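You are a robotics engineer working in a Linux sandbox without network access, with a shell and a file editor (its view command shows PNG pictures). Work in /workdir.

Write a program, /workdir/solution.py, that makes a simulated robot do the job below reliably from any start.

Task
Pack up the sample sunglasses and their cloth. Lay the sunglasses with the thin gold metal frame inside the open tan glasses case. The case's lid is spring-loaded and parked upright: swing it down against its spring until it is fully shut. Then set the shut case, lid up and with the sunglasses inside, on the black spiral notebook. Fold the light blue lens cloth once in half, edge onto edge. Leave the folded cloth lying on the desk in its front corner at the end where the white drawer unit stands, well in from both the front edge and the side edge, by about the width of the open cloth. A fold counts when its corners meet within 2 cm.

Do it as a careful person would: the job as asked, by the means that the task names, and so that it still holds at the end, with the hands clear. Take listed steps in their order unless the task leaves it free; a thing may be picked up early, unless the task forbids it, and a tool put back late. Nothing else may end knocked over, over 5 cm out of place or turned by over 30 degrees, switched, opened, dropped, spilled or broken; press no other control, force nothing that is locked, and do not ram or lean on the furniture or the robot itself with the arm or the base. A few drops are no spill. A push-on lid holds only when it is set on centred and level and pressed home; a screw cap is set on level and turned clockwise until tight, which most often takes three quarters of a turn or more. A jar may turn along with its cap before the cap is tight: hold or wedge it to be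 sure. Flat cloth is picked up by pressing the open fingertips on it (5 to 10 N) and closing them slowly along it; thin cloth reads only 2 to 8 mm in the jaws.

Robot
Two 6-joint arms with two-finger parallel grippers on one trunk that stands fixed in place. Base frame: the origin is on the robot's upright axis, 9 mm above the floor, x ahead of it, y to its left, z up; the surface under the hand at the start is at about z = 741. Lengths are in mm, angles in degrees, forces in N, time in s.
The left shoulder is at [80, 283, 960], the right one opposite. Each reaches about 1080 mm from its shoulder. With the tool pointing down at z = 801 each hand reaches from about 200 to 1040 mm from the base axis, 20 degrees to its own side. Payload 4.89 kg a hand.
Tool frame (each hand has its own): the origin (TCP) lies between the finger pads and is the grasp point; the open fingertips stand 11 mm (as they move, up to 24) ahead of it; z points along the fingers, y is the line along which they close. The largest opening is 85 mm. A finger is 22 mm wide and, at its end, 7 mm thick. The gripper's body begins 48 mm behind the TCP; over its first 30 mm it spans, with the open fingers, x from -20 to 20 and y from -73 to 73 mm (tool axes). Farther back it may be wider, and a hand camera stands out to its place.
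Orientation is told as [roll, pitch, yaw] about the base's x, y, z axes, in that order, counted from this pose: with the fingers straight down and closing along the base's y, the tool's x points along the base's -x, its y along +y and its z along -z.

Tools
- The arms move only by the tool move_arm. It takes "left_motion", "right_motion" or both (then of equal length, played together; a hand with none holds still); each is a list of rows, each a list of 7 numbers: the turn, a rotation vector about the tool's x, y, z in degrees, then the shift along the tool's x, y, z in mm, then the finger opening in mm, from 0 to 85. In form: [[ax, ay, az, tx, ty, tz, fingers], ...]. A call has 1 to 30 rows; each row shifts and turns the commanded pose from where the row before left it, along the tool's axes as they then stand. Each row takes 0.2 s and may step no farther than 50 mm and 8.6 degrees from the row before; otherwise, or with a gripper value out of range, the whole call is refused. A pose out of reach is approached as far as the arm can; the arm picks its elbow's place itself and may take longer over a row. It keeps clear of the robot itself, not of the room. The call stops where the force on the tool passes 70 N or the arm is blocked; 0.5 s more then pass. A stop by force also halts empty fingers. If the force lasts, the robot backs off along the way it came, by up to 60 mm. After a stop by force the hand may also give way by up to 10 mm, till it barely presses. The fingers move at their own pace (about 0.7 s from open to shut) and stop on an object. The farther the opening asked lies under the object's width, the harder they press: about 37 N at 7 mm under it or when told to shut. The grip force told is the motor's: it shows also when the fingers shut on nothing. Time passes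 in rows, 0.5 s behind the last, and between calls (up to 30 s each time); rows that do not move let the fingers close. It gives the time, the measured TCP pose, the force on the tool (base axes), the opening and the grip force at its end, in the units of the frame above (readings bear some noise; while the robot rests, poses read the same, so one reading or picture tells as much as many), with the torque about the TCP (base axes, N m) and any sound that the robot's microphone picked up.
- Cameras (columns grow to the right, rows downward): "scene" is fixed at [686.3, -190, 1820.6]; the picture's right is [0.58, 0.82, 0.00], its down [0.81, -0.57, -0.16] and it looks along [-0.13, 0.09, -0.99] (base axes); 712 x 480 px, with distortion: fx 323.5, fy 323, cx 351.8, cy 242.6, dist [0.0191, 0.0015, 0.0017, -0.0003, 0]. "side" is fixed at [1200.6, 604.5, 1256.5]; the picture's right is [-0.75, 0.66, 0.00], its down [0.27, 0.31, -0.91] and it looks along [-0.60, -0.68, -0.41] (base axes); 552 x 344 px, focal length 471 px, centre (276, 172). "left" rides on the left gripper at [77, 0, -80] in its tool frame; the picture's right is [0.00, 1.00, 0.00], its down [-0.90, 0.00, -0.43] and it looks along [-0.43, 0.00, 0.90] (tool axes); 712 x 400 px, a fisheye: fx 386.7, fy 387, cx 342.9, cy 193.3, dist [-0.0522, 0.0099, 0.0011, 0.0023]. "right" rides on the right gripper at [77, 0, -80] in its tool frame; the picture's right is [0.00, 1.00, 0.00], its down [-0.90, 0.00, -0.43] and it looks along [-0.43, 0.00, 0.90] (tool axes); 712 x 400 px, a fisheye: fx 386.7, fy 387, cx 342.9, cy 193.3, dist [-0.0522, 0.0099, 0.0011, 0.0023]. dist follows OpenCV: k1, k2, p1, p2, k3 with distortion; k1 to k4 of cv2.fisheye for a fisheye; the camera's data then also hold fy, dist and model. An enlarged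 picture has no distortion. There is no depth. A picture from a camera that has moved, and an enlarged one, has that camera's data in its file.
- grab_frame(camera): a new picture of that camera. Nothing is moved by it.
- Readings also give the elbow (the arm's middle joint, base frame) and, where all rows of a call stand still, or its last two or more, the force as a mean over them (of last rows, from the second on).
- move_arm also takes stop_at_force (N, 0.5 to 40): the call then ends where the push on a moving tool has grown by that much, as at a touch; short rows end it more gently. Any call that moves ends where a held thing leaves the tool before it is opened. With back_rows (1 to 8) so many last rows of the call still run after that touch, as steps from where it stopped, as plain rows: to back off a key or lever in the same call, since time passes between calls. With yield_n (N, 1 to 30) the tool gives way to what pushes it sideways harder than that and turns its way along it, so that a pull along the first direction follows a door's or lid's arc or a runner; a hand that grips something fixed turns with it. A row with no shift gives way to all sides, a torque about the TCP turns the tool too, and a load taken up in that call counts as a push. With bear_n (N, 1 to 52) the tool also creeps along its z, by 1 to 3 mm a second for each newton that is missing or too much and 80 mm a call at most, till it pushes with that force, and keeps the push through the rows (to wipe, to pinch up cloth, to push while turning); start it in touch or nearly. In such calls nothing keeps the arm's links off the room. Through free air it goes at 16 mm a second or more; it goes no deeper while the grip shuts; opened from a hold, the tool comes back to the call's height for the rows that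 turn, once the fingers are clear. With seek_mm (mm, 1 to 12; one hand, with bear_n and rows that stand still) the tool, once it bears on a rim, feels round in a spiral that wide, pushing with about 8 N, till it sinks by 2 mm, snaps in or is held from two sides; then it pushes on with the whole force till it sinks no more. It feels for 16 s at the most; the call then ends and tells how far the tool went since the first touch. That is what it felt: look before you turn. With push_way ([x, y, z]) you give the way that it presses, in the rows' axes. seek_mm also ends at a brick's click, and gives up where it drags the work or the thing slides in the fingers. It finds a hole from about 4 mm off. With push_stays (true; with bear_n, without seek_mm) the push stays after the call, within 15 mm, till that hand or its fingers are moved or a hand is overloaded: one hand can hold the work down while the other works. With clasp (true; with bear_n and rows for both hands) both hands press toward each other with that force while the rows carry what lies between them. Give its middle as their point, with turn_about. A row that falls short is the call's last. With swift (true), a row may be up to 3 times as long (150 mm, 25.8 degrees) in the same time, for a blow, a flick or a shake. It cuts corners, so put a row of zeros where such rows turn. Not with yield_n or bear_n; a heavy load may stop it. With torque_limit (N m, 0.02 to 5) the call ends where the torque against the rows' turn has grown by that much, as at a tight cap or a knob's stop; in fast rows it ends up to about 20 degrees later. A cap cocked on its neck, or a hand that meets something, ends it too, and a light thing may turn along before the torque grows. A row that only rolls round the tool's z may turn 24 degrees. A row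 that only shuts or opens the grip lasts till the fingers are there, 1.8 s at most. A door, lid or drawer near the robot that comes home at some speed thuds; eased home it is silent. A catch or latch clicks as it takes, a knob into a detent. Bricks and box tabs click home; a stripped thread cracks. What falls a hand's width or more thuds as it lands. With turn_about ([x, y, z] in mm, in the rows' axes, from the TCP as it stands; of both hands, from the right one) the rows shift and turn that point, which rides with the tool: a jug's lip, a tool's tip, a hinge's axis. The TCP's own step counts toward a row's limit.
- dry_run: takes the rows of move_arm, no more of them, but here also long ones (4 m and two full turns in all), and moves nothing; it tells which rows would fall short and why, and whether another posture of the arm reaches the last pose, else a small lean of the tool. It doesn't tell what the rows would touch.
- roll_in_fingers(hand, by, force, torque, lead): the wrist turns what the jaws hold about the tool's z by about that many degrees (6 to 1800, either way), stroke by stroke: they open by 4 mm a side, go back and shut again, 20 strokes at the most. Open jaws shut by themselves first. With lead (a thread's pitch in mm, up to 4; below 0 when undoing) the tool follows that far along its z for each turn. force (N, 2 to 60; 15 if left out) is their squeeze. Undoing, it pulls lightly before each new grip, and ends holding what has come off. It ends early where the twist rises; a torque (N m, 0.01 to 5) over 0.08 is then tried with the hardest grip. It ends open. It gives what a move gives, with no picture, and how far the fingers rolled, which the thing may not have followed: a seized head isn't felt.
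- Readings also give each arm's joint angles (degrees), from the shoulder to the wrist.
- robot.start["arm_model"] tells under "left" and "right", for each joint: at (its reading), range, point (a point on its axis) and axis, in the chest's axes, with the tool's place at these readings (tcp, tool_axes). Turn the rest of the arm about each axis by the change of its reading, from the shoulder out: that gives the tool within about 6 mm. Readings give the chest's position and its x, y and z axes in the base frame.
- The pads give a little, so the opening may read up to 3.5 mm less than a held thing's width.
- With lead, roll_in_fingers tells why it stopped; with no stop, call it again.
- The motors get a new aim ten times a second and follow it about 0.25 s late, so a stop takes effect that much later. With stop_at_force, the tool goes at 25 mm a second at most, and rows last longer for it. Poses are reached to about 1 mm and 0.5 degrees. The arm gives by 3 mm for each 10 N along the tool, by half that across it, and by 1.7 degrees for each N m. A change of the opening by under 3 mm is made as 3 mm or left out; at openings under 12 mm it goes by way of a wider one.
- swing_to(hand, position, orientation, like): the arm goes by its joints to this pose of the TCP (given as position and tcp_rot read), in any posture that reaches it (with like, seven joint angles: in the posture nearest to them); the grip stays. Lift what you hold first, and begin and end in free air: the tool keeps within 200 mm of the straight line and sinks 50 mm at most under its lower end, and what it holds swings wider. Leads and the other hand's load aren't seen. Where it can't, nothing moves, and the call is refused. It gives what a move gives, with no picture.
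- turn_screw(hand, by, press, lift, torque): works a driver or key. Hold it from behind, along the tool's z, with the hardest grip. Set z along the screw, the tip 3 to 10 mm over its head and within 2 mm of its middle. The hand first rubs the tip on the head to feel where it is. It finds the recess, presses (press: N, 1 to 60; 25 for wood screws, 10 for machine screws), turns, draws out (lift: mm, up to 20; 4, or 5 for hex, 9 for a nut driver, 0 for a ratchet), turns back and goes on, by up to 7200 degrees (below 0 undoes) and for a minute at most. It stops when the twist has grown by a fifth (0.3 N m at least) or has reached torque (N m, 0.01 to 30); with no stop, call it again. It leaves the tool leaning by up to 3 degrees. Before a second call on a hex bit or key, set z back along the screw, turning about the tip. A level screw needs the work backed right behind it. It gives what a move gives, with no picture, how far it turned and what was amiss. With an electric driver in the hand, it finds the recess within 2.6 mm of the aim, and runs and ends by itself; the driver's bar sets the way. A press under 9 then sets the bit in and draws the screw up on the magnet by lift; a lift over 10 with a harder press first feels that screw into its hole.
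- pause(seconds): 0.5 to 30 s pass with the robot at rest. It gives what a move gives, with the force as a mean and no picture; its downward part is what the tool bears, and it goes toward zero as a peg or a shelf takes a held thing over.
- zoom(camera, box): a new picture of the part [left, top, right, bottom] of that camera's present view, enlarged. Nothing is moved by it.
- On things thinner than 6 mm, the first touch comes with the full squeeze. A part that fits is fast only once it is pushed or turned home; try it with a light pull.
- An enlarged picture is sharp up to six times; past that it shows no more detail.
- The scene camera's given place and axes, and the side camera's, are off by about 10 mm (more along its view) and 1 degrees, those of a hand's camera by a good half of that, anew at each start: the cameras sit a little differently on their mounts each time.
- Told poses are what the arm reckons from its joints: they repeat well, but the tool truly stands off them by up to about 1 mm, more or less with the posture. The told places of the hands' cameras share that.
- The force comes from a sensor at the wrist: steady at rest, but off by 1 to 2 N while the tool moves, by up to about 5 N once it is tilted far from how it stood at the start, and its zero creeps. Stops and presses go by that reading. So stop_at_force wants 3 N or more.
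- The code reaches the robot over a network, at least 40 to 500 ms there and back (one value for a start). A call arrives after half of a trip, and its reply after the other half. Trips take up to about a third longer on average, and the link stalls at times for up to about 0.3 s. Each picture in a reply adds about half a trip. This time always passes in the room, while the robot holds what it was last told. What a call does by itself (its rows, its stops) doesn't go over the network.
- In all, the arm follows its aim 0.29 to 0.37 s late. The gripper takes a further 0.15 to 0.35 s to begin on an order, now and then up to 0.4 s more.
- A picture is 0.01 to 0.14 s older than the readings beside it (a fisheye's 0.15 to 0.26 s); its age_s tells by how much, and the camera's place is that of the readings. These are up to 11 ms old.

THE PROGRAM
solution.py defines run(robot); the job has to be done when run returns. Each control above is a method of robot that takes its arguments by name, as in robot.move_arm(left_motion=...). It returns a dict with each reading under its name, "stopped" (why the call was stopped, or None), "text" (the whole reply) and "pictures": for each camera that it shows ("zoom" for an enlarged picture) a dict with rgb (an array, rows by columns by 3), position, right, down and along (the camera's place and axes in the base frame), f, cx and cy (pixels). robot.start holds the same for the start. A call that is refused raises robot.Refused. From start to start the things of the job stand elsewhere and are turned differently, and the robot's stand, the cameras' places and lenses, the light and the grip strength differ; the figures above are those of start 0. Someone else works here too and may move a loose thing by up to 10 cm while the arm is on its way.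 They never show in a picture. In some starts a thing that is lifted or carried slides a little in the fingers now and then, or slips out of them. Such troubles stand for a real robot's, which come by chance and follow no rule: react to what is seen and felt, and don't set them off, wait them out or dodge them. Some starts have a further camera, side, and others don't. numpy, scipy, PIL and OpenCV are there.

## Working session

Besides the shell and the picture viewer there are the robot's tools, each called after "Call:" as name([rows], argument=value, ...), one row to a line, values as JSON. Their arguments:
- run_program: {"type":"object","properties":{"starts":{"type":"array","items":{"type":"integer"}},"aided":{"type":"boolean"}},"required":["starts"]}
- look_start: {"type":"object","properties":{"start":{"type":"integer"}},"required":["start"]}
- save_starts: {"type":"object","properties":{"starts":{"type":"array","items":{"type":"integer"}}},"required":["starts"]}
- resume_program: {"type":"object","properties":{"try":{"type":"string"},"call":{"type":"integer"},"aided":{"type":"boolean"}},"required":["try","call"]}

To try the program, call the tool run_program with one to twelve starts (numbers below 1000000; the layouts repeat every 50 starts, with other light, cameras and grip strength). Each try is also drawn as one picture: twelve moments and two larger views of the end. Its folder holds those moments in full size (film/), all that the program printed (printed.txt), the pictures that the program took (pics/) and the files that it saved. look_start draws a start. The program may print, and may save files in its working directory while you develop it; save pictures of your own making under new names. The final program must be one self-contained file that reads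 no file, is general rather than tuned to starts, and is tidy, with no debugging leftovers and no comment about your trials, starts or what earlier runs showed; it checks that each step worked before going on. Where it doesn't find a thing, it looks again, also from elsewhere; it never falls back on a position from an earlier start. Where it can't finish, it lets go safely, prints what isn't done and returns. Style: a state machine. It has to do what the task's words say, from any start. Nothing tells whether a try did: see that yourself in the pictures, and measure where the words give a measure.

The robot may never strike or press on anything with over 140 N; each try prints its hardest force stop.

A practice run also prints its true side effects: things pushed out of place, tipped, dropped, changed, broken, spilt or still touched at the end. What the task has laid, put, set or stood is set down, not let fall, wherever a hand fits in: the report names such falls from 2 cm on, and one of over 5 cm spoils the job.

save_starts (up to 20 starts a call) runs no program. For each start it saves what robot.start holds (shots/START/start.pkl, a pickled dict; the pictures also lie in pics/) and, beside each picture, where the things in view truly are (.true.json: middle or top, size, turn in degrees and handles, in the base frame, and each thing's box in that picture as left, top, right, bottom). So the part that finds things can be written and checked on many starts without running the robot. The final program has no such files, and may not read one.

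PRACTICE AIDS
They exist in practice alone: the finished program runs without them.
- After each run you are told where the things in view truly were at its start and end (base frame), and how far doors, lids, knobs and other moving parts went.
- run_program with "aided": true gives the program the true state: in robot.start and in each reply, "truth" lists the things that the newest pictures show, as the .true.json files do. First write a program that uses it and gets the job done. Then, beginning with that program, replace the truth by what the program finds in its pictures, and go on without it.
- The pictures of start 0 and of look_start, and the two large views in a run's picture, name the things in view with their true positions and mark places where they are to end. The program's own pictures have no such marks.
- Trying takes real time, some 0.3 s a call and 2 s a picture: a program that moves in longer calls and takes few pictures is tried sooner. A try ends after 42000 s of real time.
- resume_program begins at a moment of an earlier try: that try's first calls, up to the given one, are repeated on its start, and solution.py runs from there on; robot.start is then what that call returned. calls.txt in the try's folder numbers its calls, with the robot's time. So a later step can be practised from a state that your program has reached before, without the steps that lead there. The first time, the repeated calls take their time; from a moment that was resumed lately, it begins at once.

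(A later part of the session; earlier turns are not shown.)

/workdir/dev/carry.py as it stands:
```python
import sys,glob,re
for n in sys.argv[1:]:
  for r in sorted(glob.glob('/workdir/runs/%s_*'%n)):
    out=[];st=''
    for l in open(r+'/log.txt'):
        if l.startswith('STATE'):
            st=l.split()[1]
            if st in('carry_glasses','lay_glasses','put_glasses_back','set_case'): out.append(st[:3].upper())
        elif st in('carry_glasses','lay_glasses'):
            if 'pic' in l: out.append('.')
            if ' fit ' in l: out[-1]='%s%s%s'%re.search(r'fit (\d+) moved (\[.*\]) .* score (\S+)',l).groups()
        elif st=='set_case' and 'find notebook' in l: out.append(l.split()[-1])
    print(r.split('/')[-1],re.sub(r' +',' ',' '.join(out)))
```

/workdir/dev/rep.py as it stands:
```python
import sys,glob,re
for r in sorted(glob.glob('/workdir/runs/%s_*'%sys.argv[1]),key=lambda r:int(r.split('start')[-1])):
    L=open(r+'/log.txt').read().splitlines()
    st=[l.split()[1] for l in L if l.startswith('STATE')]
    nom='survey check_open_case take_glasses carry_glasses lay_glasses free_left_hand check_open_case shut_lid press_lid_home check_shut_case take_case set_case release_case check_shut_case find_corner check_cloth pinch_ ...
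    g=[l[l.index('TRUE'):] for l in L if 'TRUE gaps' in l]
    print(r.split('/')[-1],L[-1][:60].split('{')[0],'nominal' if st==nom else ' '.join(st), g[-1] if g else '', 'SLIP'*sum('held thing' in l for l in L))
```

Call:
run_program(starts=[901,902,905,906,909,910,912,915,916,917,918,919])

```text
start 901: the program ran to its end; ended at 287 s after 133 calls; force stops 0; side effects: none; picture: runs/058_start901/film.png
truly, at the start (base frame, mm): gold sunglasses middle [328.0, 470.0, 775.0], turned -69.0 degrees; tan case top [493.0, 446.0, 762.0], turned -128.0 degrees; tan case lid middle [541.0, 408.0, 817.0], turned to 100.0 degrees (shut 0.0, open 100.0); tan glasses case middle [493.0, 446.0, 770.0], turned -128.0 degrees; notebook middle [497.0, 147.0, 766.0], turned -68.0 degrees; lens cloth middle [521.0, -83.0, 759.0], its own corners [[434.0, -23.0, 759.0], [461.0, -171.0, 759.0], [609.0, -144.0, 759.0], [581.0, 4.0, 759.0]], 100% lying open; desk right corner top [522.0, -88.0, 759.0], turned -84.0 degrees; caliper slide middle [710.0, 2.0, 762.0], slid to 0.0 (shut 0.0, open 150.0); gold sunglasses inner arm middle [334.0, 486.0, 767.0], turned to -0.0 degrees (shut 0.0, open 86.0); eraser middle [701.0, 108.0, 765.0], turned -14.0 degrees; gold sunglasses outer arm middle [345.0, 464.0, 762.0], turned to 1.2 degrees (shut 0.0, open 86.0); caliper middle [715.0, -66.0, 762.0], turned -84.0 degrees; black felt pen cap middle [740.0, 261.0, 766.0], turned -114.0 degrees
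truly, at the end (base frame, mm): gold sunglasses middle [500.0, 135.0, 793.0], turned -162.0 degrees; tan case top [496.0, 145.0, 775.0], turned -158.0 degrees; tan case lid middle [496.0, 145.0, 809.0], turned to 0.0 degrees (shut 0.0, open 100.0); tan glasses case middle [496.0, 145.0, 783.0], turned -158.0 degrees; notebook middle [497.0, 147.0, 766.0], turned -68.0 degrees; lens cloth middle [510.0, -88.0, 761.0], its own corners [[532.0, -10.0, 760.0], [560.0, -148.0, 759.0], [559.0, -155.0, 759.0], [532.0, -8.0, 759.0]], 52% lying open; desk right corner top [522.0, -88.0, 759.0], turned -84.0 degrees; gold sunglasses inner arm middle [509.0, 150.0, 784.0], turned to -0.0 degrees (shut 0.0, open 86.0); gold sunglasses outer arm middle [483.0, 147.0, 782.0], turned to 1.5 degrees (shut 0.0, open 86.0); black felt pen cap middle [740.0, 261.0, 766.0], turned -114.0 degrees
truly, parts that move: tan case lid turns from 0 (shut) to 100 (open) degrees: 100 at the start, 0 to 100 on the way, 0 at the end; caliper slide slides from 0 (shut) to 150 (open) mm: 0 at the start, 0 to 0 on the way, 0 at the end; gold sunglasses inner arm turns from 0 (shut) to 86 (open) degrees: -0 at the start, -0 to 2.8 on the way, -0 at the end; gold sunglasses outer arm turns from 0 (shut) to 86 (open) degrees: 1.2 at the start, 0.9 to 12.8 on the way, 1.5 at the end; ruler roller turns from 0 (shut) to 360 (open) degrees: 0.1 at the start, 0.1 to 0.1 on the way, 0.1 at the end

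start 902: the program ran to its end; ended at 199 s after 109 calls; force stops 0; side effects: none; picture: runs/058_start902/film.png
truly, at the start (base frame, mm): gold sunglasses middle [448.0, 403.0, 763.0], turned -69.0 degrees; tan case top [521.0, 231.0, 749.0], turned -135.0 degrees; tan case lid middle [564.0, 188.0, 805.0], turned to 100.0 degrees (shut 0.0, open 100.0); tan glasses case middle [521.0, 231.0, 757.0], turned -135.0 degrees; notebook middle [384.0, 25.0, 753.0], turned -74.0 degrees; lens cloth middle [471.0, -199.0, 747.0], its own corners [[391.0, -129.0, 747.0], [402.0, -279.0, 747.0], [552.0, -268.0, 747.0], [541.0, -119.0, 747.0]], 100% lying open; desk right corner top [471.0, -204.0, 746.0], turned -90.0 degrees; gold sunglasses outer arm middle [465.0, 396.0, 749.0], turned to 1.2 degrees (shut 0.0, open 86.0); gold sunglasses inner arm middle [454.0, 419.0, 754.0], turned to -0.0 degrees (shut 0.0, open 86.0); caliper slide middle [668.0, -135.0, 750.0], slid to 0.0 (shut 0.0, open 150.0); eraser middle [671.0, -28.0, 753.0], turned -20.0 degrees; caliper middle [665.0, -202.0, 749.0], turned -90.0 degrees; black felt pen cap middle [727.0, 120.0, 753.0], turned -120.0 degrees; ruler roller middle [846.0, 224.0, 755.0], turned to 0.1 degrees (shut 0.0, open 360.0); rolling ruler middle [864.0, 234.0, 757.0], turned -60.0 degrees
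truly, at the end (base frame, mm): gold sunglasses middle [385.0, 17.0, 778.0], turned 18.0 degrees; tan case top [382.0, 20.0, 762.0], turned -163.0 degrees; tan case lid middle [382.0, 20.0, 796.0], turned to -0.0 degrees (shut 0.0, open 100.0); tan glasses case middle [382.0, 20.0, 770.0], turned -163.0 degrees; notebook middle [384.0, 25.0, 753.0], turned -74.0 degrees; lens cloth middle [466.0, -200.0, 748.0], its own corners [[497.0, -125.0, 747.0], [507.0, -268.0, 747.0], [508.0, -272.0, 747.0], [496.0, -122.0, 747.0]], 53% lying open; desk right corner top [471.0, -204.0, 746.0], turned -90.0 degrees; caliper middle [665.0, -202.0, 749.0], turned -90.0 degrees; caliper slide middle [668.0, -135.0, 750.0], slid to 0.0 (shut 0.0, open 150.0)
truly, parts that move: tan case lid turns from 0 (shut) to 100 (open) degrees: 100 at the start, 0 to 100 on the way, -0 at the end; gold sunglasses outer arm turns from 0 (shut) to 86 (open) degrees: 1.2 at the start, 1.2 to 1.6 on the way, 1.3 at the end; gold sunglasses inner arm turns from 0 (shut) to 86 (open) degrees: -0 at the start, -0 to -0 on the way, -0 at the end; caliper slide slides from 0 (shut) to 150 (open) mm: 0 at the start, 0 to 0 on the way, 0 at the end; ruler roller turns from 0 (shut) to 360 (open) degrees: 0.1 at the start, 0.1 to 0.1 on the way, 0.1 at the end

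start 905: the program ran to its end; ended at 216 s after 107 calls; force stops 0; side effects: none; picture: runs/058_start905/film.png
truly, at the start (base frame, mm): gold sunglasses middle [439.0, 495.0, 767.0], turned 161.0 degrees; tan case top [448.0, 345.0, 753.0], turned -130.0 degrees; tan case lid middle [495.0, 306.0, 809.0], turned to 100.0 degrees (shut 0.0, open 100.0); tan glasses case middle [448.0, 345.0, 762.0], turned -130.0 degrees; notebook middle [489.0, 83.0, 757.0], turned 83.0 degrees; lens cloth middle [480.0, -116.0, 751.0], its own corners [[395.0, -53.0, 751.0], [416.0, -201.0, 751.0], [565.0, -180.0, 751.0], [544.0, -32.0, 751.0]], 100% lying open; desk right corner top [480.0, -121.0, 751.0], turned -86.0 degrees; caliper slide middle [672.0, -39.0, 754.0], slid to 0.0 (shut 0.0, open 150.0); caliper middle [674.0, -107.0, 753.0], turned -86.0 degrees; eraser middle [667.0, 67.0, 757.0], turned -16.0 degrees; gold sunglasses inner arm middle [448.0, 480.0, 758.0], turned to -0.0 degrees (shut 0.0, open 86.0); gold sunglasses outer arm middle [424.0, 486.0, 754.0], turned to 1.2 degrees (shut 0.0, open 86.0); black felt pen cap middle [712.0, 219.0, 758.0], turned -116.0 degrees
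truly, at the end (base frame, mm): gold sunglasses middle [488.0, 80.0, 783.0], turned 174.0 degrees; tan case top [487.0, 84.0, 766.0], turned 173.0 degrees; tan case lid middle [487.0, 84.0, 801.0], turned to -0.0 degrees (shut 0.0, open 100.0); tan glasses case middle [487.0, 84.0, 775.0], turned 173.0 degrees; notebook middle [489.0, 83.0, 757.0], turned 83.0 degrees; lens cloth middle [473.0, -118.0, 753.0], its own corners [[498.0, -41.0, 752.0], [520.0, -183.0, 752.0], [521.0, -186.0, 751.0], [497.0, -38.0, 751.0]], 53% lying open; desk right corner top [480.0, -121.0, 751.0], turned -86.0 degrees; black felt pen cap middle [712.0, 219.0, 758.0], turned -116.0 degrees; gold sunglasses inner arm middle [499.0, 67.0, 774.0], turned to -0.0 degrees (shut 0.0, open 86.0); gold sunglasses outer arm middle [474.0, 67.0, 769.0], turned to 1.2 degrees (shut 0.0, open 86.0)
truly, parts that move: tan case lid turns from 0 (shut) to 100 (open) degrees: 100 at the start, -0 to 100 on the way, -0 at the end; caliper slide slides from 0 (shut) to 150 (open) mm: 0 at the start, 0 to 0 on the way, 0 at the end; gold sunglasses inner arm turns from 0 (shut) to 86 (open) degrees: -0 at the start, -0 to 0.2 on the way, -0 at the end; gold sunglasses outer arm turns from 0 (shut) to 86 (open) degrees: 1.2 at the start, 1.2 to 1.8 on the way, 1.2 at the end; ruler roller turns from 0 (shut) to 360 (open) degrees: 0.1 at the start, 0.1 to 0.1 on the way, 0.1 at the end

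start 906: the program ran to its end; ended at 222 s after 109 calls; force stops 0; side effects: none; picture: runs/058_start906/film.png
truly, at the start (base frame, mm): gold sunglasses middle [396.0, 487.0, 760.0], turned -66.0 degrees; tan case top [507.0, 287.0, 747.0], turned -105.0 degrees; tan case lid middle [566.0, 272.0, 802.0], turned to 100.0 degrees (shut 0.0, open 100.0); tan glasses case middle [507.0, 287.0, 755.0], turned -105.0 degrees; notebook middle [528.0, 64.0, 751.0], turned 101.0 degrees; lens cloth middle [533.0, -161.0, 744.0], its own corners [[448.0, -97.0, 744.0], [469.0, -246.0, 744.0], [618.0, -224.0, 744.0], [596.0, -76.0, 744.0]], 100% lying open; desk right corner top [533.0, -166.0, 744.0], turned -86.0 degrees; caliper slide middle [724.0, -83.0, 747.0], slid to 0.0 (shut 0.0, open 150.0); eraser middle [720.0, 23.0, 750.0], turned -16.0 degrees; caliper middle [727.0, -151.0, 747.0], turned -86.0 degrees; gold sunglasses outer arm middle [414.0, 481.0, 747.0], turned to 1.2 degrees (shut 0.0, open 86.0); gold sunglasses inner arm middle [401.0, 503.0, 752.0], turned to -0.0 degrees (shut 0.0, open 86.0); black felt pen cap middle [765.0, 175.0, 751.0], turned -116.0 degrees
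truly, at the end (base frame, mm): gold sunglasses middle [528.0, 63.0, 776.0], turned 13.0 degrees; tan case top [527.0, 65.0, 760.0], turned -169.0 degrees; tan case lid middle [527.0, 65.0, 794.0], turned to -0.0 degrees (shut 0.0, open 100.0); tan glasses case middle [527.0, 65.0, 768.0], turned -169.0 degrees; notebook middle [528.0, 64.0, 751.0], turned 101.0 degrees; lens cloth middle [527.0, -163.0, 746.0], its own corners [[551.0, -86.0, 745.0], [575.0, -226.0, 745.0], [576.0, -231.0, 744.0], [551.0, -83.0, 744.0]], 52% lying open; desk right corner top [533.0, -166.0, 744.0], turned -86.0 degrees
truly, parts that move: tan case lid turns from 0 (shut) to 100 (open) degrees: 100 at the start, -0 to 100 on the way, -0 at the end; caliper slide slides from 0 (shut) to 150 (open) mm: 0 at the start, 0 to 0 on the way, 0 at the end; gold sunglasses outer arm turns from 0 (shut) to 86 (open) degrees: 1.2 at the start, 1.2 to 1.6 on the way, 1.3 at the end; gold sunglasses inner arm turns from 0 (shut) to 86 (open) degrees: -0 at the start, -0 to -0 on the way, -0 at the end; ruler roller turns from 0 (shut) to 360 (open) degrees: 0.1 at the start, 0.1 to 0.1 on the way, 0.1 at the end

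start 909: the program ran to its end; ended at 213 s after 127 calls; force stops 0; side effects: none; picture: runs/058_start909/film.png
truly, at the start (base frame, mm): gold sunglasses middle [308.0, 347.0, 764.0], turned -106.0 degrees; tan case top [484.0, 227.0, 751.0], turned -131.0 degrees; tan case lid middle [530.0, 187.0, 807.0], turned to 100.0 degrees (shut 0.0, open 100.0); tan glasses case middle [484.0, 227.0, 759.0], turned -131.0 degrees; notebook middle [384.0, 7.0, 755.0], turned -72.0 degrees; lens cloth middle [463.0, -205.0, 749.0], its own corners [[379.0, -141.0, 749.0], [399.0, -290.0, 749.0], [548.0, -269.0, 749.0], [527.0, -121.0, 749.0]], 100% lying open; desk right corner top [464.0, -210.0, 748.0], turned -86.0 degrees; caliper middle [657.0, -196.0, 751.0], turned -86.0 degrees; caliper slide middle [655.0, -128.0, 751.0], slid to 0.0 (shut 0.0, open 150.0); eraser middle [651.0, -22.0, 755.0], turned -16.0 degrees; ruler roller middle [809.0, 241.0, 757.0], turned to 0.1 degrees (shut 0.0, open 360.0); rolling ruler middle [827.0, 253.0, 759.0], turned -57.0 degrees; black felt pen cap middle [697.0, 129.0, 755.0], turned -116.0 degrees; black felt pen middle [818.0, 484.0, 754.0], turned -45.0 degrees; sports frame study sheet middle [877.0, 299.0, 749.0], its own corners [[727.0, 392.0, 749.0], [750.0, 177.0, 749.0], [1028.0, 206.0, 748.0], [1005.0, 420.0, 749.0]], 100% lying open; gold sunglasses inner arm middle [323.0, 356.0, 756.0], turned to -0.0 degrees (shut 0.0, open 86.0)
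truly, at the end (base frame, mm): gold sunglasses middle [386.0, 4.0, 780.0], turned 19.0 degrees; tan case top [382.0, 4.0, 764.0], turned -162.0 degrees; tan case lid middle [382.0, 4.0, 798.0], turned to -0.0 degrees (shut 0.0, open 100.0); tan glasses case middle [382.0, 4.0, 772.0], turned -162.0 degrees; notebook middle [384.0, 7.0, 755.0], turned -72.0 degrees; lens cloth middle [457.0, -207.0, 750.0], its own corners [[483.0, -131.0, 749.0], [503.0, -273.0, 749.0], [504.0, -276.0, 749.0], [482.0, -128.0, 749.0]], 53% lying open; desk right corner top [464.0, -210.0, 748.0], turned -86.0 degrees; caliper middle [657.0, -196.0, 751.0], turned -86.0 degrees; caliper slide middle [655.0, -128.0, 751.0], slid to 0.0 (shut 0.0, open 150.0)
truly, parts that move: tan case lid turns from 0 (shut) to 100 (open) degrees: 100 at the start, -0 to 100 on the way, -0 at the end; caliper slide slides from 0 (shut) to 150 (open) mm: 0 at the start, 0 to 0 on the way, 0 at the end; ruler roller turns from 0 (shut) to 360 (open) degrees: 0.1 at the start, 0.1 to 0.1 on the way, 0.1 at the end; gold sunglasses inner arm turns from 0 (shut) to 86 (open) degrees: -0 at the start, -0 to -0 on the way, -0 at the end; gold sunglasses outer arm turns from 0 (shut) to 86 (open) degrees: 1.2 at the start, 0.8 to 1.6 on the way, 1.3 at the end

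start 910: the program ran to its end; ended at 215 s after 107 calls; force stops 0; side effects: none; picture: runs/058_start910/film.png
truly, at the start (base frame, mm): gold sunglasses middle [446.0, 453.0, 770.0], turned -12.0 degrees; tan case top [543.0, 285.0, 757.0], turned -167.0 degrees; tan case lid middle [558.0, 226.0, 812.0], turned to 100.0 degrees (shut 0.0, open 100.0); tan glasses case middle [543.0, 285.0, 765.0], turned -167.0 degrees; notebook middle [446.0, 79.0, 761.0], turned 81.0 degrees; lens cloth middle [506.0, -161.0, 754.0], its own corners [[430.0, -87.0, 754.0], [433.0, -237.0, 754.0], [583.0, -235.0, 755.0], [580.0, -85.0, 754.0]], 100% lying open; desk right corner top [506.0, -166.0, 754.0], turned -93.0 degrees; gold sunglasses inner arm middle [436.0, 467.0, 762.0], turned to -0.0 degrees (shut 0.0, open 86.0); gold sunglasses outer arm middle [460.0, 464.0, 757.0], turned to 1.2 degrees (shut 0.0, open 86.0); caliper middle [700.0, -176.0, 757.0], turned -93.0 degrees; caliper slide middle [706.0, -108.0, 757.0], slid to 0.0 (shut 0.0, open 150.0); eraser middle [715.0, -2.0, 760.0], turned -23.0 degrees; black felt pen cap middle [779.0, 143.0, 761.0], turned -123.0 degrees
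truly, at the end (base frame, mm): gold sunglasses middle [441.0, 79.0, 786.0], turned -5.0 degrees; tan case top [445.0, 81.0, 770.0], turned 171.0 degrees; tan case lid middle [445.0, 81.0, 804.0], turned to -0.0 degrees (shut 0.0, open 100.0); tan glasses case middle [445.0, 81.0, 778.0], turned 171.0 degrees; notebook middle [446.0, 79.0, 761.0], turned 81.0 degrees; lens cloth middle [499.0, -162.0, 757.0], its own corners [[534.0, -95.0, 754.0], [538.0, -232.0, 758.0], [537.0, -237.0, 755.0], [533.0, -87.0, 754.0]], 52% lying open; desk right corner top [506.0, -166.0, 754.0], turned -93.0 degrees; caliper middle [700.0, -176.0, 757.0], turned -93.0 degrees
truly, parts that move: tan case lid turns from 0 (shut) to 100 (open) degrees: 100 at the start, -0 to 100 on the way, -0 at the end; gold sunglasses inner arm turns from 0 (shut) to 86 (open) degrees: -0 at the start, -0 to -0 on the way, -0 at the end; gold sunglasses outer arm turns from 0 (shut) to 86 (open) degrees: 1.2 at the start, 1.2 to 1.6 on the way, 1.3 at the end; caliper slide slides from 0 (shut) to 150 (open) mm: 0 at the start, 0 to 0 on the way, 0 at the end; ruler roller turns from 0 (shut) to 360 (open) degrees: 0.1 at the start, 0.1 to 0.1 on the way, 0.1 at the end

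start 912: the program ran to its end; ended at 206 s after 121 calls; force stops 0; side effects: none; picture: runs/058_start912/film.png
truly, at the start (base frame, mm): gold sunglasses middle [325.0, 430.0, 760.0], turned -89.0 degrees; tan case top [343.0, 227.0, 746.0], turned -129.0 degrees; tan case lid middle [390.0, 188.0, 802.0], turned to 100.0 degrees (shut 0.0, open 100.0); tan glasses case middle [343.0, 227.0, 755.0], turned -129.0 degrees; notebook middle [384.0, -9.0, 750.0], turned -103.0 degrees; lens cloth middle [445.0, -193.0, 744.0], its own corners [[364.0, -124.0, 744.0], [376.0, -273.0, 744.0], [525.0, -262.0, 744.0], [514.0, -112.0, 744.0]], 100% lying open; desk right corner top [445.0, -198.0, 744.0], turned -90.0 degrees; eraser middle [644.0, -21.0, 750.0], turned -20.0 degrees; caliper slide middle [641.0, -128.0, 747.0], slid to 0.0 (shut 0.0, open 150.0); caliper middle [639.0, -195.0, 746.0], turned -90.0 degrees; black felt pen cap middle [698.0, 127.0, 751.0], turned -120.0 degrees; gold sunglasses outer arm middle [339.0, 418.0, 747.0], turned to 1.2 degrees (shut 0.0, open 86.0); gold sunglasses inner arm middle [336.0, 443.0, 751.0], turned to -0.0 degrees (shut 0.0, open 86.0); ruler roller middle [817.0, 233.0, 753.0], turned to 0.1 degrees (shut 0.0, open 360.0); rolling ruler middle [835.0, 243.0, 754.0], turned -60.0 degrees
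truly, at the end (base frame, mm): gold sunglasses middle [382.0, -10.0, 776.0], turned -11.0 degrees; tan case top [382.0, -9.0, 759.0], turned 167.0 degrees; tan case lid middle [382.0, -9.0, 794.0], turned to -0.0 degrees (shut 0.0, open 100.0); tan glasses case middle [382.0, -9.0, 768.0], turned 167.0 degrees; notebook middle [384.0, -9.0, 750.0], turned -103.0 degrees; lens cloth middle [441.0, -193.0, 746.0], its own corners [[471.0, -118.0, 745.0], [483.0, -261.0, 745.0], [484.0, -265.0, 744.0], [471.0, -115.0, 744.0]], 53% lying open; desk right corner top [445.0, -198.0, 744.0], turned -90.0 degrees; caliper middle [639.0, -195.0, 746.0], turned -90.0 degrees; caliper slide middle [641.0, -128.0, 747.0], slid to 0.0 (shut 0.0, open 150.0)
truly, parts that move: tan case lid turns from 0 (shut) to 100 (open) degrees: 100 at the start, -0 to 100 on the way, -0 at the end; caliper slide slides from 0 (shut) to 150 (open) mm: 0 at the start, 0 to 0 on the way, 0 at the end; gold sunglasses outer arm turns from 0 (shut) to 86 (open) degrees: 1.2 at the start, 1.2 to 3 on the way, 1.2 at the end; gold sunglasses inner arm turns from 0 (shut) to 86 (open) degrees: -0 at the start, -0 to -0 on the way, -0 at the end; ruler roller turns from 0 (shut) to 360 (open) degrees: 0.1 at the start, 0.1 to 0.1 on the way, 0.1 at the end

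start 915: the program ran to its end; ended at 195 s after 105 calls; force stops 0; side effects: none; picture: runs/058_start915/film.png
truly, at the start (base frame, mm): gold sunglasses middle [370.0, 270.0, 762.0], turned 38.0 degrees; tan case top [522.0, 223.0, 748.0], turned -125.0 degrees; tan case lid middle [572.0, 188.0, 804.0], turned to 100.0 degrees (shut 0.0, open 100.0); tan glasses case middle [522.0, 223.0, 756.0], turned -125.0 degrees; notebook middle [514.0, -37.0, 752.0], turned -109.0 degrees; lens cloth middle [460.0, -224.0, 746.0], its own corners [[388.0, -145.0, 746.0], [382.0, -295.0, 746.0], [531.0, -302.0, 746.0], [538.0, -152.0, 746.0]], 100% lying open; desk right corner top [459.0, -229.0, 745.0], turned -97.0 degrees; caliper slide middle [663.0, -183.0, 749.0], slid to 0.0 (shut 0.0, open 150.0); caliper middle [652.0, -250.0, 748.0], turned -97.0 degrees; eraser middle [678.0, -78.0, 752.0], turned -27.0 degrees; gold sunglasses outer arm middle [371.0, 289.0, 748.0], turned to 1.2 degrees (shut 0.0, open 86.0); gold sunglasses inner arm middle [353.0, 271.0, 753.0], turned to -0.0 degrees (shut 0.0, open 86.0); black felt pen cap middle [750.0, 63.0, 752.0], turned -127.0 degrees
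truly, at the end (base frame, mm): gold sunglasses middle [511.0, -43.0, 777.0], turned -11.0 degrees; tan case top [511.0, -38.0, 761.0], turned 161.0 degrees; tan case lid middle [511.0, -38.0, 795.0], turned to -0.0 degrees (shut 0.0, open 100.0); tan glasses case middle [511.0, -38.0, 769.0], turned 161.0 degrees; notebook middle [514.0, -37.0, 752.0], turned -109.0 degrees; lens cloth middle [454.0, -224.0, 747.0], its own corners [[492.0, -153.0, 746.0], [489.0, -295.0, 746.0], [488.0, -300.0, 746.0], [492.0, -150.0, 746.0]], 53% lying open; desk right corner top [459.0, -229.0, 745.0], turned -97.0 degrees; caliper middle [652.0, -250.0, 748.0], turned -97.0 degrees; caliper slide middle [663.0, -183.0, 749.0], slid to 0.0 (shut 0.0, open 150.0)
truly, parts that move: tan case lid turns from 0 (shut) to 100 (open) degrees: 100 at the start, -0 to 100 on the way, -0 at the end; caliper slide slides from 0 (shut) to 150 (open) mm: 0 at the start, 0 to 0 on the way, 0 at the end; gold sunglasses outer arm turns from 0 (shut) to 86 (open) degrees: 1.2 at the start, 1.2 to 1.5 on the way, 1.3 at the end; gold sunglasses inner arm turns from 0 (shut) to 86 (open) degrees: -0 at the start, -0 to -0 on the way, -0 at the end; ruler roller turns from 0 (shut) to 360 (open) degrees: 0.1 at the start, 0.1 to 0.1 on the way, 0.1 at the end

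start 916: the program ran to its end; ended at 223 s after 111 calls; force stops 0; side effects: none; picture: runs/058_start916/film.png
truly, at the start (base frame, mm): gold sunglasses middle [379.0, 227.0, 775.0], turned 122.0 degrees; tan case top [575.0, 451.0, 761.0], turned -150.0 degrees; tan case lid middle [605.0, 398.0, 817.0], turned to 100.0 degrees (shut 0.0, open 100.0); tan glasses case middle [575.0, 451.0, 770.0], turned -150.0 degrees; notebook middle [527.0, 14.0, 765.0], turned -55.0 degrees; lens cloth middle [507.0, -213.0, 759.0], its own corners [[430.0, -140.0, 759.0], [434.0, -290.0, 759.0], [584.0, -286.0, 759.0], [580.0, -136.0, 759.0]], 100% lying open; desk right corner top [507.0, -218.0, 759.0], turned -92.0 degrees; caliper slide middle [706.0, -158.0, 762.0], slid to 0.0 (shut 0.0, open 150.0); eraser middle [714.0, -52.0, 765.0], turned -22.0 degrees; caliper middle [701.0, -225.0, 761.0], turned -92.0 degrees; black felt pen cap middle [776.0, 94.0, 765.0], turned -123.0 degrees; gold sunglasses outer arm middle [361.0, 230.0, 761.0], turned to 1.2 degrees (shut 0.0, open 86.0); gold sunglasses inner arm middle [376.0, 210.0, 766.0], turned to -0.0 degrees (shut 0.0, open 86.0)
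truly, at the end (base frame, mm): gold sunglasses middle [529.0, 9.0, 790.0], turned -142.0 degrees; tan case top [525.0, 11.0, 774.0], turned -146.0 degrees; tan case lid middle [525.0, 11.0, 809.0], turned to -0.0 degrees (shut 0.0, open 100.0); tan glasses case middle [525.0, 11.0, 783.0], turned -146.0 degrees; notebook middle [527.0, 14.0, 765.0], turned -55.0 degrees; lens cloth middle [503.0, -214.0, 761.0], its own corners [[537.0, -141.0, 759.0], [541.0, -284.0, 759.0], [541.0, -288.0, 759.0], [537.0, -138.0, 759.0]], 53% lying open; desk right corner top [507.0, -218.0, 759.0], turned -92.0 degrees; caliper middle [701.0, -225.0, 761.0], turned -92.0 degrees; caliper slide middle [706.0, -158.0, 762.0], slid to 0.0 (shut 0.0, open 150.0)
truly, parts that move: tan case lid turns from 0 (shut) to 100 (open) degrees: 100 at the start, -0 to 100 on the way, -0 at the end; caliper slide slides from 0 (shut) to 150 (open) mm: 0 at the start, 0 to 0 on the way, 0 at the end; gold sunglasses outer arm turns from 0 (shut) to 86 (open) degrees: 1.2 at the start, 1.2 to 1.7 on the way, 1.3 at the end; gold sunglasses inner arm turns from 0 (shut) to 86 (open) degrees: -0 at the start, -0 to 0.2 on the way, -0 at the end; ruler roller turns from 0 (shut) to 360 (open) degrees: 0.1 at the start, 0.1 to 0.1 on the way, 0.1 at the end

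start 917: the program ran to its end; ended at 215 s after 118 calls; force stops 0; side effects: none; picture: runs/058_start917/film.png
truly, at the start (base frame, mm): gold sunglasses middle [395.0, 520.0, 757.0], turned 172.0 degrees; tan case top [501.0, 310.0, 743.0], turned -154.0 degrees; tan case lid middle [527.0, 255.0, 799.0], turned to 100.0 degrees (shut 0.0, open 100.0); tan glasses case middle [501.0, 310.0, 752.0], turned -154.0 degrees; notebook middle [453.0, 71.0, 747.0], turned -60.0 degrees; lens cloth middle [522.0, -136.0, 741.0], its own corners [[437.0, -72.0, 741.0], [458.0, -221.0, 741.0], [607.0, -199.0, 741.0], [585.0, -51.0, 741.0]], 100% lying open; desk right corner top [522.0, -141.0, 741.0], turned -86.0 degrees; gold sunglasses inner arm middle [406.0, 507.0, 748.0], turned to -0.0 degrees (shut 0.0, open 86.0); eraser middle [709.0, 48.0, 747.0], turned -16.0 degrees; gold sunglasses outer arm middle [381.0, 508.0, 743.0], turned to 1.2 degrees (shut 0.0, open 86.0); caliper slide middle [713.0, -58.0, 744.0], slid to 0.0 (shut 0.0, open 150.0); caliper middle [716.0, -126.0, 743.0], turned -86.0 degrees; black felt pen cap middle [754.0, 200.0, 747.0], turned -116.0 degrees
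truly, at the end (base frame, mm): gold sunglasses middle [453.0, 62.0, 772.0], turned -148.0 degrees; tan case top [448.0, 65.0, 756.0], turned -150.0 degrees; tan case lid middle [448.0, 65.0, 791.0], turned to -0.0 degrees (shut 0.0, open 100.0); tan glasses case middle [448.0, 65.0, 765.0], turned -150.0 degrees; notebook middle [453.0, 71.0, 747.0], turned -60.0 degrees; lens cloth middle [514.0, -137.0, 743.0], its own corners [[538.0, -60.0, 741.0], [563.0, -200.0, 741.0], [562.0, -206.0, 741.0], [538.0, -58.0, 741.0]], 52% lying open; desk right corner top [522.0, -141.0, 741.0], turned -86.0 degrees; gold sunglasses inner arm middle [470.0, 59.0, 764.0], turned to -0.0 degrees (shut 0.0, open 86.0)
truly, parts that move: tan case lid turns from 0 (shut) to 100 (open) degrees: 100 at the start, -0 to 100 on the way, -0 at the end; gold sunglasses inner arm turns from 0 (shut) to 86 (open) degrees: -0 at the start, -0 to 0.1 on the way, -0 at the end; gold sunglasses outer arm turns from 0 (shut) to 86 (open) degrees: 1.2 at the start, 1.2 to 1.5 on the way, 1.3 at the end; caliper slide slides from 0 (shut) to 150 (open) mm: 0 at the start, 0 to 0 on the way, 0 at the end; ruler roller turns from 0 (shut) to 360 (open) degrees: 0.1 at the start, 0.1 to 0.1 on the way, 0.1 at the end

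start 918: the program ran to its end; ended at 210 s after 107 calls; force stops 0; side effects: none; picture: runs/058_start918/film.png
truly, at the start (base frame, mm): gold sunglasses middle [359.0, 366.0, 764.0], turned -105.0 degrees; tan case top [498.0, 203.0, 750.0], turned -148.0 degrees; tan case lid middle [531.0, 152.0, 806.0], turned to 100.0 degrees (shut 0.0, open 100.0); tan glasses case middle [498.0, 203.0, 759.0], turned -148.0 degrees; notebook middle [457.0, 7.0, 754.0], turned 2.0 degrees; lens cloth middle [494.0, -192.0, 748.0], its own corners [[411.0, -125.0, 748.0], [427.0, -274.0, 748.0], [576.0, -259.0, 748.0], [560.0, -110.0, 748.0]], 100% lying open; desk right corner top [494.0, -197.0, 748.0], turned -88.0 degrees; gold sunglasses inner arm middle [374.0, 376.0, 755.0], turned to -0.0 degrees (shut 0.0, open 86.0); caliper slide middle [688.0, -122.0, 751.0], slid to 0.0 (shut 0.0, open 150.0); gold sunglasses outer arm middle [369.0, 351.0, 750.0], turned to 1.2 degrees (shut 0.0, open 86.0); caliper middle [688.0, -189.0, 750.0], turned -88.0 degrees; eraser middle [688.0, -15.0, 754.0], turned -18.0 degrees; black felt pen cap middle [738.0, 135.0, 754.0], turned -118.0 degrees; ruler roller middle [854.0, 243.0, 757.0], turned to 0.1 degrees (shut 0.0, open 360.0); rolling ruler middle [872.0, 254.0, 758.0], turned -59.0 degrees; black felt pen middle [872.0, 485.0, 753.0], turned -47.0 degrees
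truly, at the end (base frame, mm): gold sunglasses middle [464.0, 8.0, 779.0], turned -85.0 degrees; tan case top [459.0, 5.0, 763.0], turned -88.0 degrees; tan case lid middle [459.0, 5.0, 798.0], turned to -0.0 degrees (shut 0.0, open 100.0); tan glasses case middle [459.0, 5.0, 772.0], turned -88.0 degrees; notebook middle [457.0, 7.0, 754.0], turned 2.0 degrees; lens cloth middle [488.0, -193.0, 750.0], its own corners [[516.0, -117.0, 748.0], [532.0, -259.0, 748.0], [533.0, -263.0, 748.0], [516.0, -114.0, 748.0]], 53% lying open; desk right corner top [494.0, -197.0, 748.0], turned -88.0 degrees; caliper middle [688.0, -189.0, 750.0], turned -88.0 degrees
truly, parts that move: tan case lid turns from 0 (shut) to 100 (open) degrees: 100 at the start, -0 to 100 on the way, -0 at the end; gold sunglasses inner arm turns from 0 (shut) to 86 (open) degrees: -0 at the start, -0 to -0 on the way, -0 at the end; caliper slide slides from 0 (shut) to 150 (open) mm: 0 at the start, 0 to 0 on the way, 0 at the end; gold sunglasses outer arm turns from 0 (shut) to 86 (open) degrees: 1.2 at the start, 1.2 to 1.5 on the way, 1.2 at the end; ruler roller turns from 0 (shut) to 360 (open) degrees: 0.1 at the start, 0.1 to 0.1 on the way, 0.1 at the end

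start 919: the program ran to its end; ended at 218 s after 111 calls; force stops 0; side effects: none; picture: runs/058_start919/film.png
truly, at the start (base frame, mm): gold sunglasses middle [438.0, 250.0, 764.0], turned -73.0 degrees; tan case top [595.0, 317.0, 750.0], turned -158.0 degrees; tan case lid middle [618.0, 260.0, 806.0], turned to 100.0 degrees (shut 0.0, open 100.0); tan glasses case middle [595.0, 317.0, 758.0], turned -158.0 degrees; notebook middle [423.0, -25.0, 754.0], turned 122.0 degrees; lens cloth middle [501.0, -237.0, 748.0], its own corners [[426.0, -163.0, 748.0], [427.0, -313.0, 748.0], [577.0, -312.0, 748.0], [576.0, -162.0, 748.0]], 100% lying open; desk right corner top [501.0, -242.0, 748.0], turned -94.0 degrees; gold sunglasses inner arm middle [445.0, 266.0, 755.0], turned to -0.0 degrees (shut 0.0, open 86.0); gold sunglasses outer arm middle [455.0, 243.0, 750.0], turned to 1.2 degrees (shut 0.0, open 86.0); caliper slide middle [702.0, -187.0, 751.0], slid to 0.0 (shut 0.0, open 150.0); eraser middle [712.0, -81.0, 754.0], turned -24.0 degrees; caliper middle [695.0, -254.0, 750.0], turned -94.0 degrees; black felt pen cap middle [777.0, 63.0, 754.0], turned -124.0 degrees
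truly, at the end (base frame, mm): gold sunglasses middle [427.0, -31.0, 779.0], turned 34.0 degrees; tan case top [422.0, -24.0, 763.0], turned -148.0 degrees; tan case lid middle [422.0, -24.0, 798.0], turned to -0.0 degrees (shut 0.0, open 100.0); tan glasses case middle [422.0, -24.0, 771.0], turned -148.0 degrees; notebook middle [423.0, -25.0, 754.0], turned 122.0 degrees; lens cloth middle [497.0, -238.0, 749.0], its own corners [[532.0, -165.0, 748.0], [536.0, -308.0, 748.0], [536.0, -311.0, 748.0], [531.0, -161.0, 748.0]], 53% lying open; desk right corner top [501.0, -242.0, 748.0], turned -94.0 degrees; caliper middle [695.0, -254.0, 750.0], turned -94.0 degrees; caliper slide middle [702.0, -187.0, 751.0], slid to 0.0 (shut 0.0, open 150.0)
truly, parts that move: tan case lid turns from 0 (shut) to 100 (open) degrees: 100 at the start, -0 to 100 on the way, -0 at the end; gold sunglasses inner arm turns from 0 (shut) to 86 (open) degrees: -0 at the start, -0 to -0 on the way, -0 at the end; gold sunglasses outer arm turns from 0 (shut) to 86 (open) degrees: 1.2 at the start, 1.2 to 1.6 on the way, 1.3 at the end; caliper slide slides from 0 (shut) to 150 (open) mm: 0 at the start, 0 to 0 on the way, 0 at the end; ruler roller turns from 0 (shut) to 360 (open) degrees: 0.1 at the start, 0.1 to 0.1 on the way, 0.1 at the end
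```

```bash
cd /workdir && python3 dev/rep.py 058 | cut -c1-420; python3 dev/carry.py 058
```

```text
058_start901 END 287.1  survey check_open_case take_glasses carry_glasses free_left_hand check_open_case take_glasses carry_glasses lay_glasses free_left_hand check_open_case shut_lid press_lid_home check_shut_case take_case set_case release_case check_shut_case find_corner check_cloth pinch_cloth fold_cloth release_cloth check_cloth check_corners check_shut_case  SLIPSLIP
058_start902 END 198.8  nominal  
058_start905 END 215.7  nominal  
058_start906 END 221.8  nominal  
058_start909 END 213.1  survey check_open_case take_glasses carry_glasses lay_glasses free_left_hand check_open_case centre_glasses check_open_case shut_lid press_lid_home check_shut_case take_case set_case release_case check_shut_case find_corner check_cloth pinch_cloth fold_cloth release_cloth check_cloth check_corners check_shut_case  
058_start910 END 215.1  nominal  
058_start912 END 205.8  nominal  
058_start915 END 194.6  nominal  
058_start916 END 222.6  nominal  
058_start917 END 215.4  survey check_open_case take_glasses carry_glasses lay_glasses free_left_hand check_open_case shut_lid press_lid_home check_shut_case take_case check_shut_case take_case set_case release_case check_shut_case find_corner check_cloth pinch_cloth fold_cloth release_cloth check_cloth check_corners check_shut_case  
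058_start918 END 210.2  nominal  
058_start919 END 217.8  nominal  
058_start901 CAR 31[-1.1 -0.4]0.96 CAR 73[-1.4 -1.1]1.00 51[-1.4 -0.5]0.92 LAY 61[-1.2 -0.8]0.93 SET 0.83 0.72
058_start902 CAR . . 40[-1.4 0.9]1.00 52[-1.7 0.5]1.00 LAY 57[-1.1 -0.5]0.94 SET 0.75 0.68
058_start905 CAR 50[-0.6 2. ]0.96 66[-0.8 1.2]0.98 70[-1.5 0.2]0.98 LAY 58[-1.2 -0.2]0.96 SET 0.82 0.63
058_start906 CAR . . 57[-3.4 0.8]1.00 65[-2.8 0.7]0.95 LAY 56[-1.9 0.3]0.92 SET 0.73 0.74
058_start909 CAR . . . . 50[-1.6 -0. ]0.98 LAY 56[-1.3 -0.6]0.91 SET 0.77 0.72
058_start910 CAR 27[-0.9 -1.1]0.88 39[-0.7 0.4]1.00 50[-0.6 -0.3]1.00 LAY 56[-0.2 -0.2]0.89 SET 0.76 0.45
058_start912 CAR . . 90[-1.1 -1.3]0.99 76[2.1 1.1]0.89 51[ 2.8 -0.8]0.94 67[-1.2 0.2]0.84 LAY 55[ 0.2 -0.4]0.93 SET 0.85 0.78
058_start915 CAR 33[-1.3 0. ]1.00 48[-0.9 0.3]1.00 LAY 56[-0.4 -0.6]0.92 SET 0.93 0.71
058_start916 CAR . 44[-0.3 1.3]1.00 . . 24[-2.7 5.3]1.00 LAY 58[-1. -0.]0.93 SET 0.74 0.69
058_start917 CAR 21[-3.7 -0.1]0.89 40[-3.6 -0.5]0.89 52[-2.9 -0.7]1.00 LAY 58[-2.2 -0.3]0.94 SET 0.92 0.75
058_start918 CAR 21[-1.5 -1.3]1.00 108[ 1.1 -1.1]0.82 79[ 0.1 -1.3]0.97 LAY 56[ 0.3 -0.6]0.89 SET 0.74 0.85
058_start919 CAR 74[0.2 0.9]0.94 33[2.1 1.5]1.00 . . . LAY 54[-0.4 -0.1]0.88 SET 0.74 0.68
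```

```bash
cd /workdir && echo == 901; awk '/STATE carry_glasses/{f=1} /STATE check_shut_case/{f=0} f' runs/058_start901/log.txt | grep -v "pic \|   dry" | cut -c1-140 | sed 's/F \[[^]]*\] //' | head -60; echo == 917;  awk '/STATE take_case/{f=1} /STATE check_shut_case/{if(f)exit} f' runs/058_start917/log.txt | cut -c1-140; echo == 909; grep "STATE carry\|frame" runs/058_start909/log.txt | cut -c1-170
```

```text
== 901
STATE carry_glasses desk 760.0 100 Hold(yaw=np.float64(111.60095589982507), roll=0, pitch=0, lens=-1, away=-1)
   fit 31 moved [-1.1 -0.4] -0.1 score 0.96
  74.0 l [409.0, 430.1, 824.5] [-5.4, 0.0, 79.0] open 36.4 2.0  stopped in row 8 (left hand): the held thing left the too
STATE free_left_hand desk 760.0 100 
  77.9 l [409.0, 430.3, 824.4] [-5.4, 0.0, 79.1] open 42.4 0.1  
  80.2 l [405.6, 430.7, 859.2] [-5.4, 0.0, 79.1] open 42.4 0.1  
  81.8 l [401.0, 431.7, 908.8] [-5.5, 0.0, 79.1] open 42.4 0.1  
STATE check_open_case desk 760.0 100 
  85.7 l [543.5, 445.1, 980.4] [-0.2, 17.1, -0.2] open 85.2 0.0  
   find open case [494.6 445.2 760. ] -127.5 score 1.00 
   frame None None
STATE take_glasses desk 760.0 100 
  88.3 l [467.6, 458.2, 981.2] [0.3, 17.0, 0.0] open 85.2 0.0  
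   find gold sunglasses None
   frame ('[373.5 462.6 760. ] 81.7 score 0.00 ', array([130.7,  44.8]), array([123.5, 152.6])) None
  90.9 l [423.6, 462.8, 980.8] [-0.2, 16.9, 0.2] open 85.2 0.1  
   find gold sunglasses None
   frame ('[362.7 466.4 760. ] 69.9 score 0.00 ', array([133.4,  39.1]), array([124.9, 150.4])) None
  96.6 l [353.3, 438.9, 907.7] [-0.1, 0.2, 69.9] open 54.0 0.1  
  101.5 l [351.6, 439.2, 823.1] [0.0, -0.3, 69.9] open 54.0 0.1 {'stop_at_force': 6} 
  102.7 l [353.0, 440.2, 823.0] [0.0, -0.3, 69.9] open 54.0 0.0  
  108.6 l [352.9, 439.3, 779.8] [0.3, 0.3, 69.9] open 54.0 0.1 {'stop_at_force': 3} stopped in row 25 (left hand): the f
  109.9 l [352.8, 439.5, 782.7] [-0.1, 0.2, 69.9] open 54.4 0.0  
  112.5 l [352.9, 439.5, 782.8] [-0.1, 0.2, 69.9] open 32.4 0.0  
  114.6 l [352.9, 439.5, 782.9] [-0.1, 0.1, 69.9] open 28.4 0.1  
  116.6 l [352.9, 439.5, 783.2] [-0.1, 0.1, 69.9] open 32.8 1.3  stopped in row 4 (left hand): the held thing left the to
  120.8 l [352.9, 439.5, 783.2] [-0.1, 0.1, 69.9] open 24.8 16.2  
  123.2 l [352.7, 439.3, 819.4] [-0.1, 0.2, 69.9] open 24.8 16.3  
STATE carry_glasses desk 760.0 100 Hold(yaw=np.float64(69.928466796875), roll=0, pitch=0, lens=-1, away=-1)
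   fit 73 moved [-1.4 -1.1] 0.4 score 1.00
  126.7 l [418.6, 432.8, 820.4] [-5.7, 0.0, 60.1] open 24.8 17.0  
   fit 51 moved [-1.4 -0.5] -0.9 score 0.92
  129.6 l [471.2, 426.8, 820.8] [-9.8, 0.1, 52.5] open 24.8 16.7  
STATE lay_glasses desk 760.0 100 
   fit 61 moved [-1.2 -0.8] -0.2 score 0.93
  131.5 l [472.0, 427.5, 817.5] [-10.2, -0.1, 52.5] open 24.8 17.0  
  135.9 l [475.9, 424.8, 788.2] [-9.9, 0.1, 52.1] open 24.8 16.8 {'stop_at_force': 3} stopped in row 17 (left hand): the 
STATE free_left_hand desk 760.0 100 
  138.2 l [475.8, 424.8, 788.3] [-9.8, 0.1, 52.1] open 34.8 0.1  
  140.4 l [471.5, 428.4, 822.3] [-9.8, 0.1, 52.1] open 34.8 0.0  
  142.2 l [464.1, 434.5, 871.7] [-9.9, 0.1, 52.1] open 34.8 0.1  
STATE check_open_case desk 760.0 100 
  143.7 l [464.5, 433.9, 909.8] [-9.8, 0.1, 52.1] open 34.8 0.1  
  146.7 l [544.8, 446.8, 981.2] [-0.3, 16.8, 0.3] open 85.2 0.2  
   find open case [493.9 445.8 760. ] -127.8 score 1.00 
   frame ('[498.  446.1 760. ] 48.0 score 0.00 ', array([136.7,  26.5]), array([70.5, 17.5])) None
STATE shut_lid desk 760.0 100 
  150.2 l [544.9, 406.6, 908.5] [0.2, 0.3, -37.8] open 39.6 0.2  
   fit 121 moved [-0.  -0.5] 0.0 score 0.98
  152.3 l [544.1, 407.1, 892.5] [-0.2, 0.0, -37.8] open 39.6 0.0  
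  155.1 l [544.4, 407.0, 880.4] [-0.2, 0.1, -37.8] open 39.6 0.1 {'stop_at_force': 3} stopped in row 9 (left hand): the f
  161.8 l [489.1, 449.8, 873.5] [0.0, -0.4, -37.8] open 39.6 0.1 {'bear_n': 5} 
  167.5 l [474.8, 461.1, 824.0] [0.1, 0.3, -37.8] open 39.6 0.5 {'stop_at_force': 8} stopped in row 24 (left hand): the fo
      SOUND ['click'] True
STATE press_lid_home desk 760.0 100 
  169.1 l [474.4, 461.0, 831.7] [0.2, 0.3, -37.8] open 39.6 0.1  
  171.2 l [474.9, 461.1, 824.1] [0.1, 0.3, -37.8] open 39.6 0.2 {'stop_at_force': 3} stopped in row 6 (left hand): the f
== 917
STATE take_case desk 742.1 100 
  111.6 r [454.8, -162.6, 1073.7] [0.0, -24.9, 89.7] F [0.0, -1.7, 0.3] open 85.3 0.1  
  113.8 l [512.2, 303.0, 913.9] [-0.1, 0.2, 27.7] F [0.3, 0.2, 0.2] open 85.3 0.0  
   pic 19
   find shut case [502.9 298.7 748.6] 27.9 score 0.94 
  115.9 l [503.0, 298.6, 827.3] [0.0, -0.1, 28.2] F [-0.3, -0.3, 0.5] open 85.3 0.0  
   pic 20
   find shut case None
== 909
STATE carry_glasses desk 748.9 100 Hold(yaw=np.float64(-105.76934807372623), roll=-10, pitch=0, lens=-1, away=-1)
   frame ('[487.2 233.4 748.9] 48.8 score 0.00 ', array([143.6,  40.5]), array([77.4, 20.9])) None
   frame ('[485.4 232.  748.9] 48.4 score 0.00 ', array([143.4,  40.7]), array([75.2, 20.6])) None
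```

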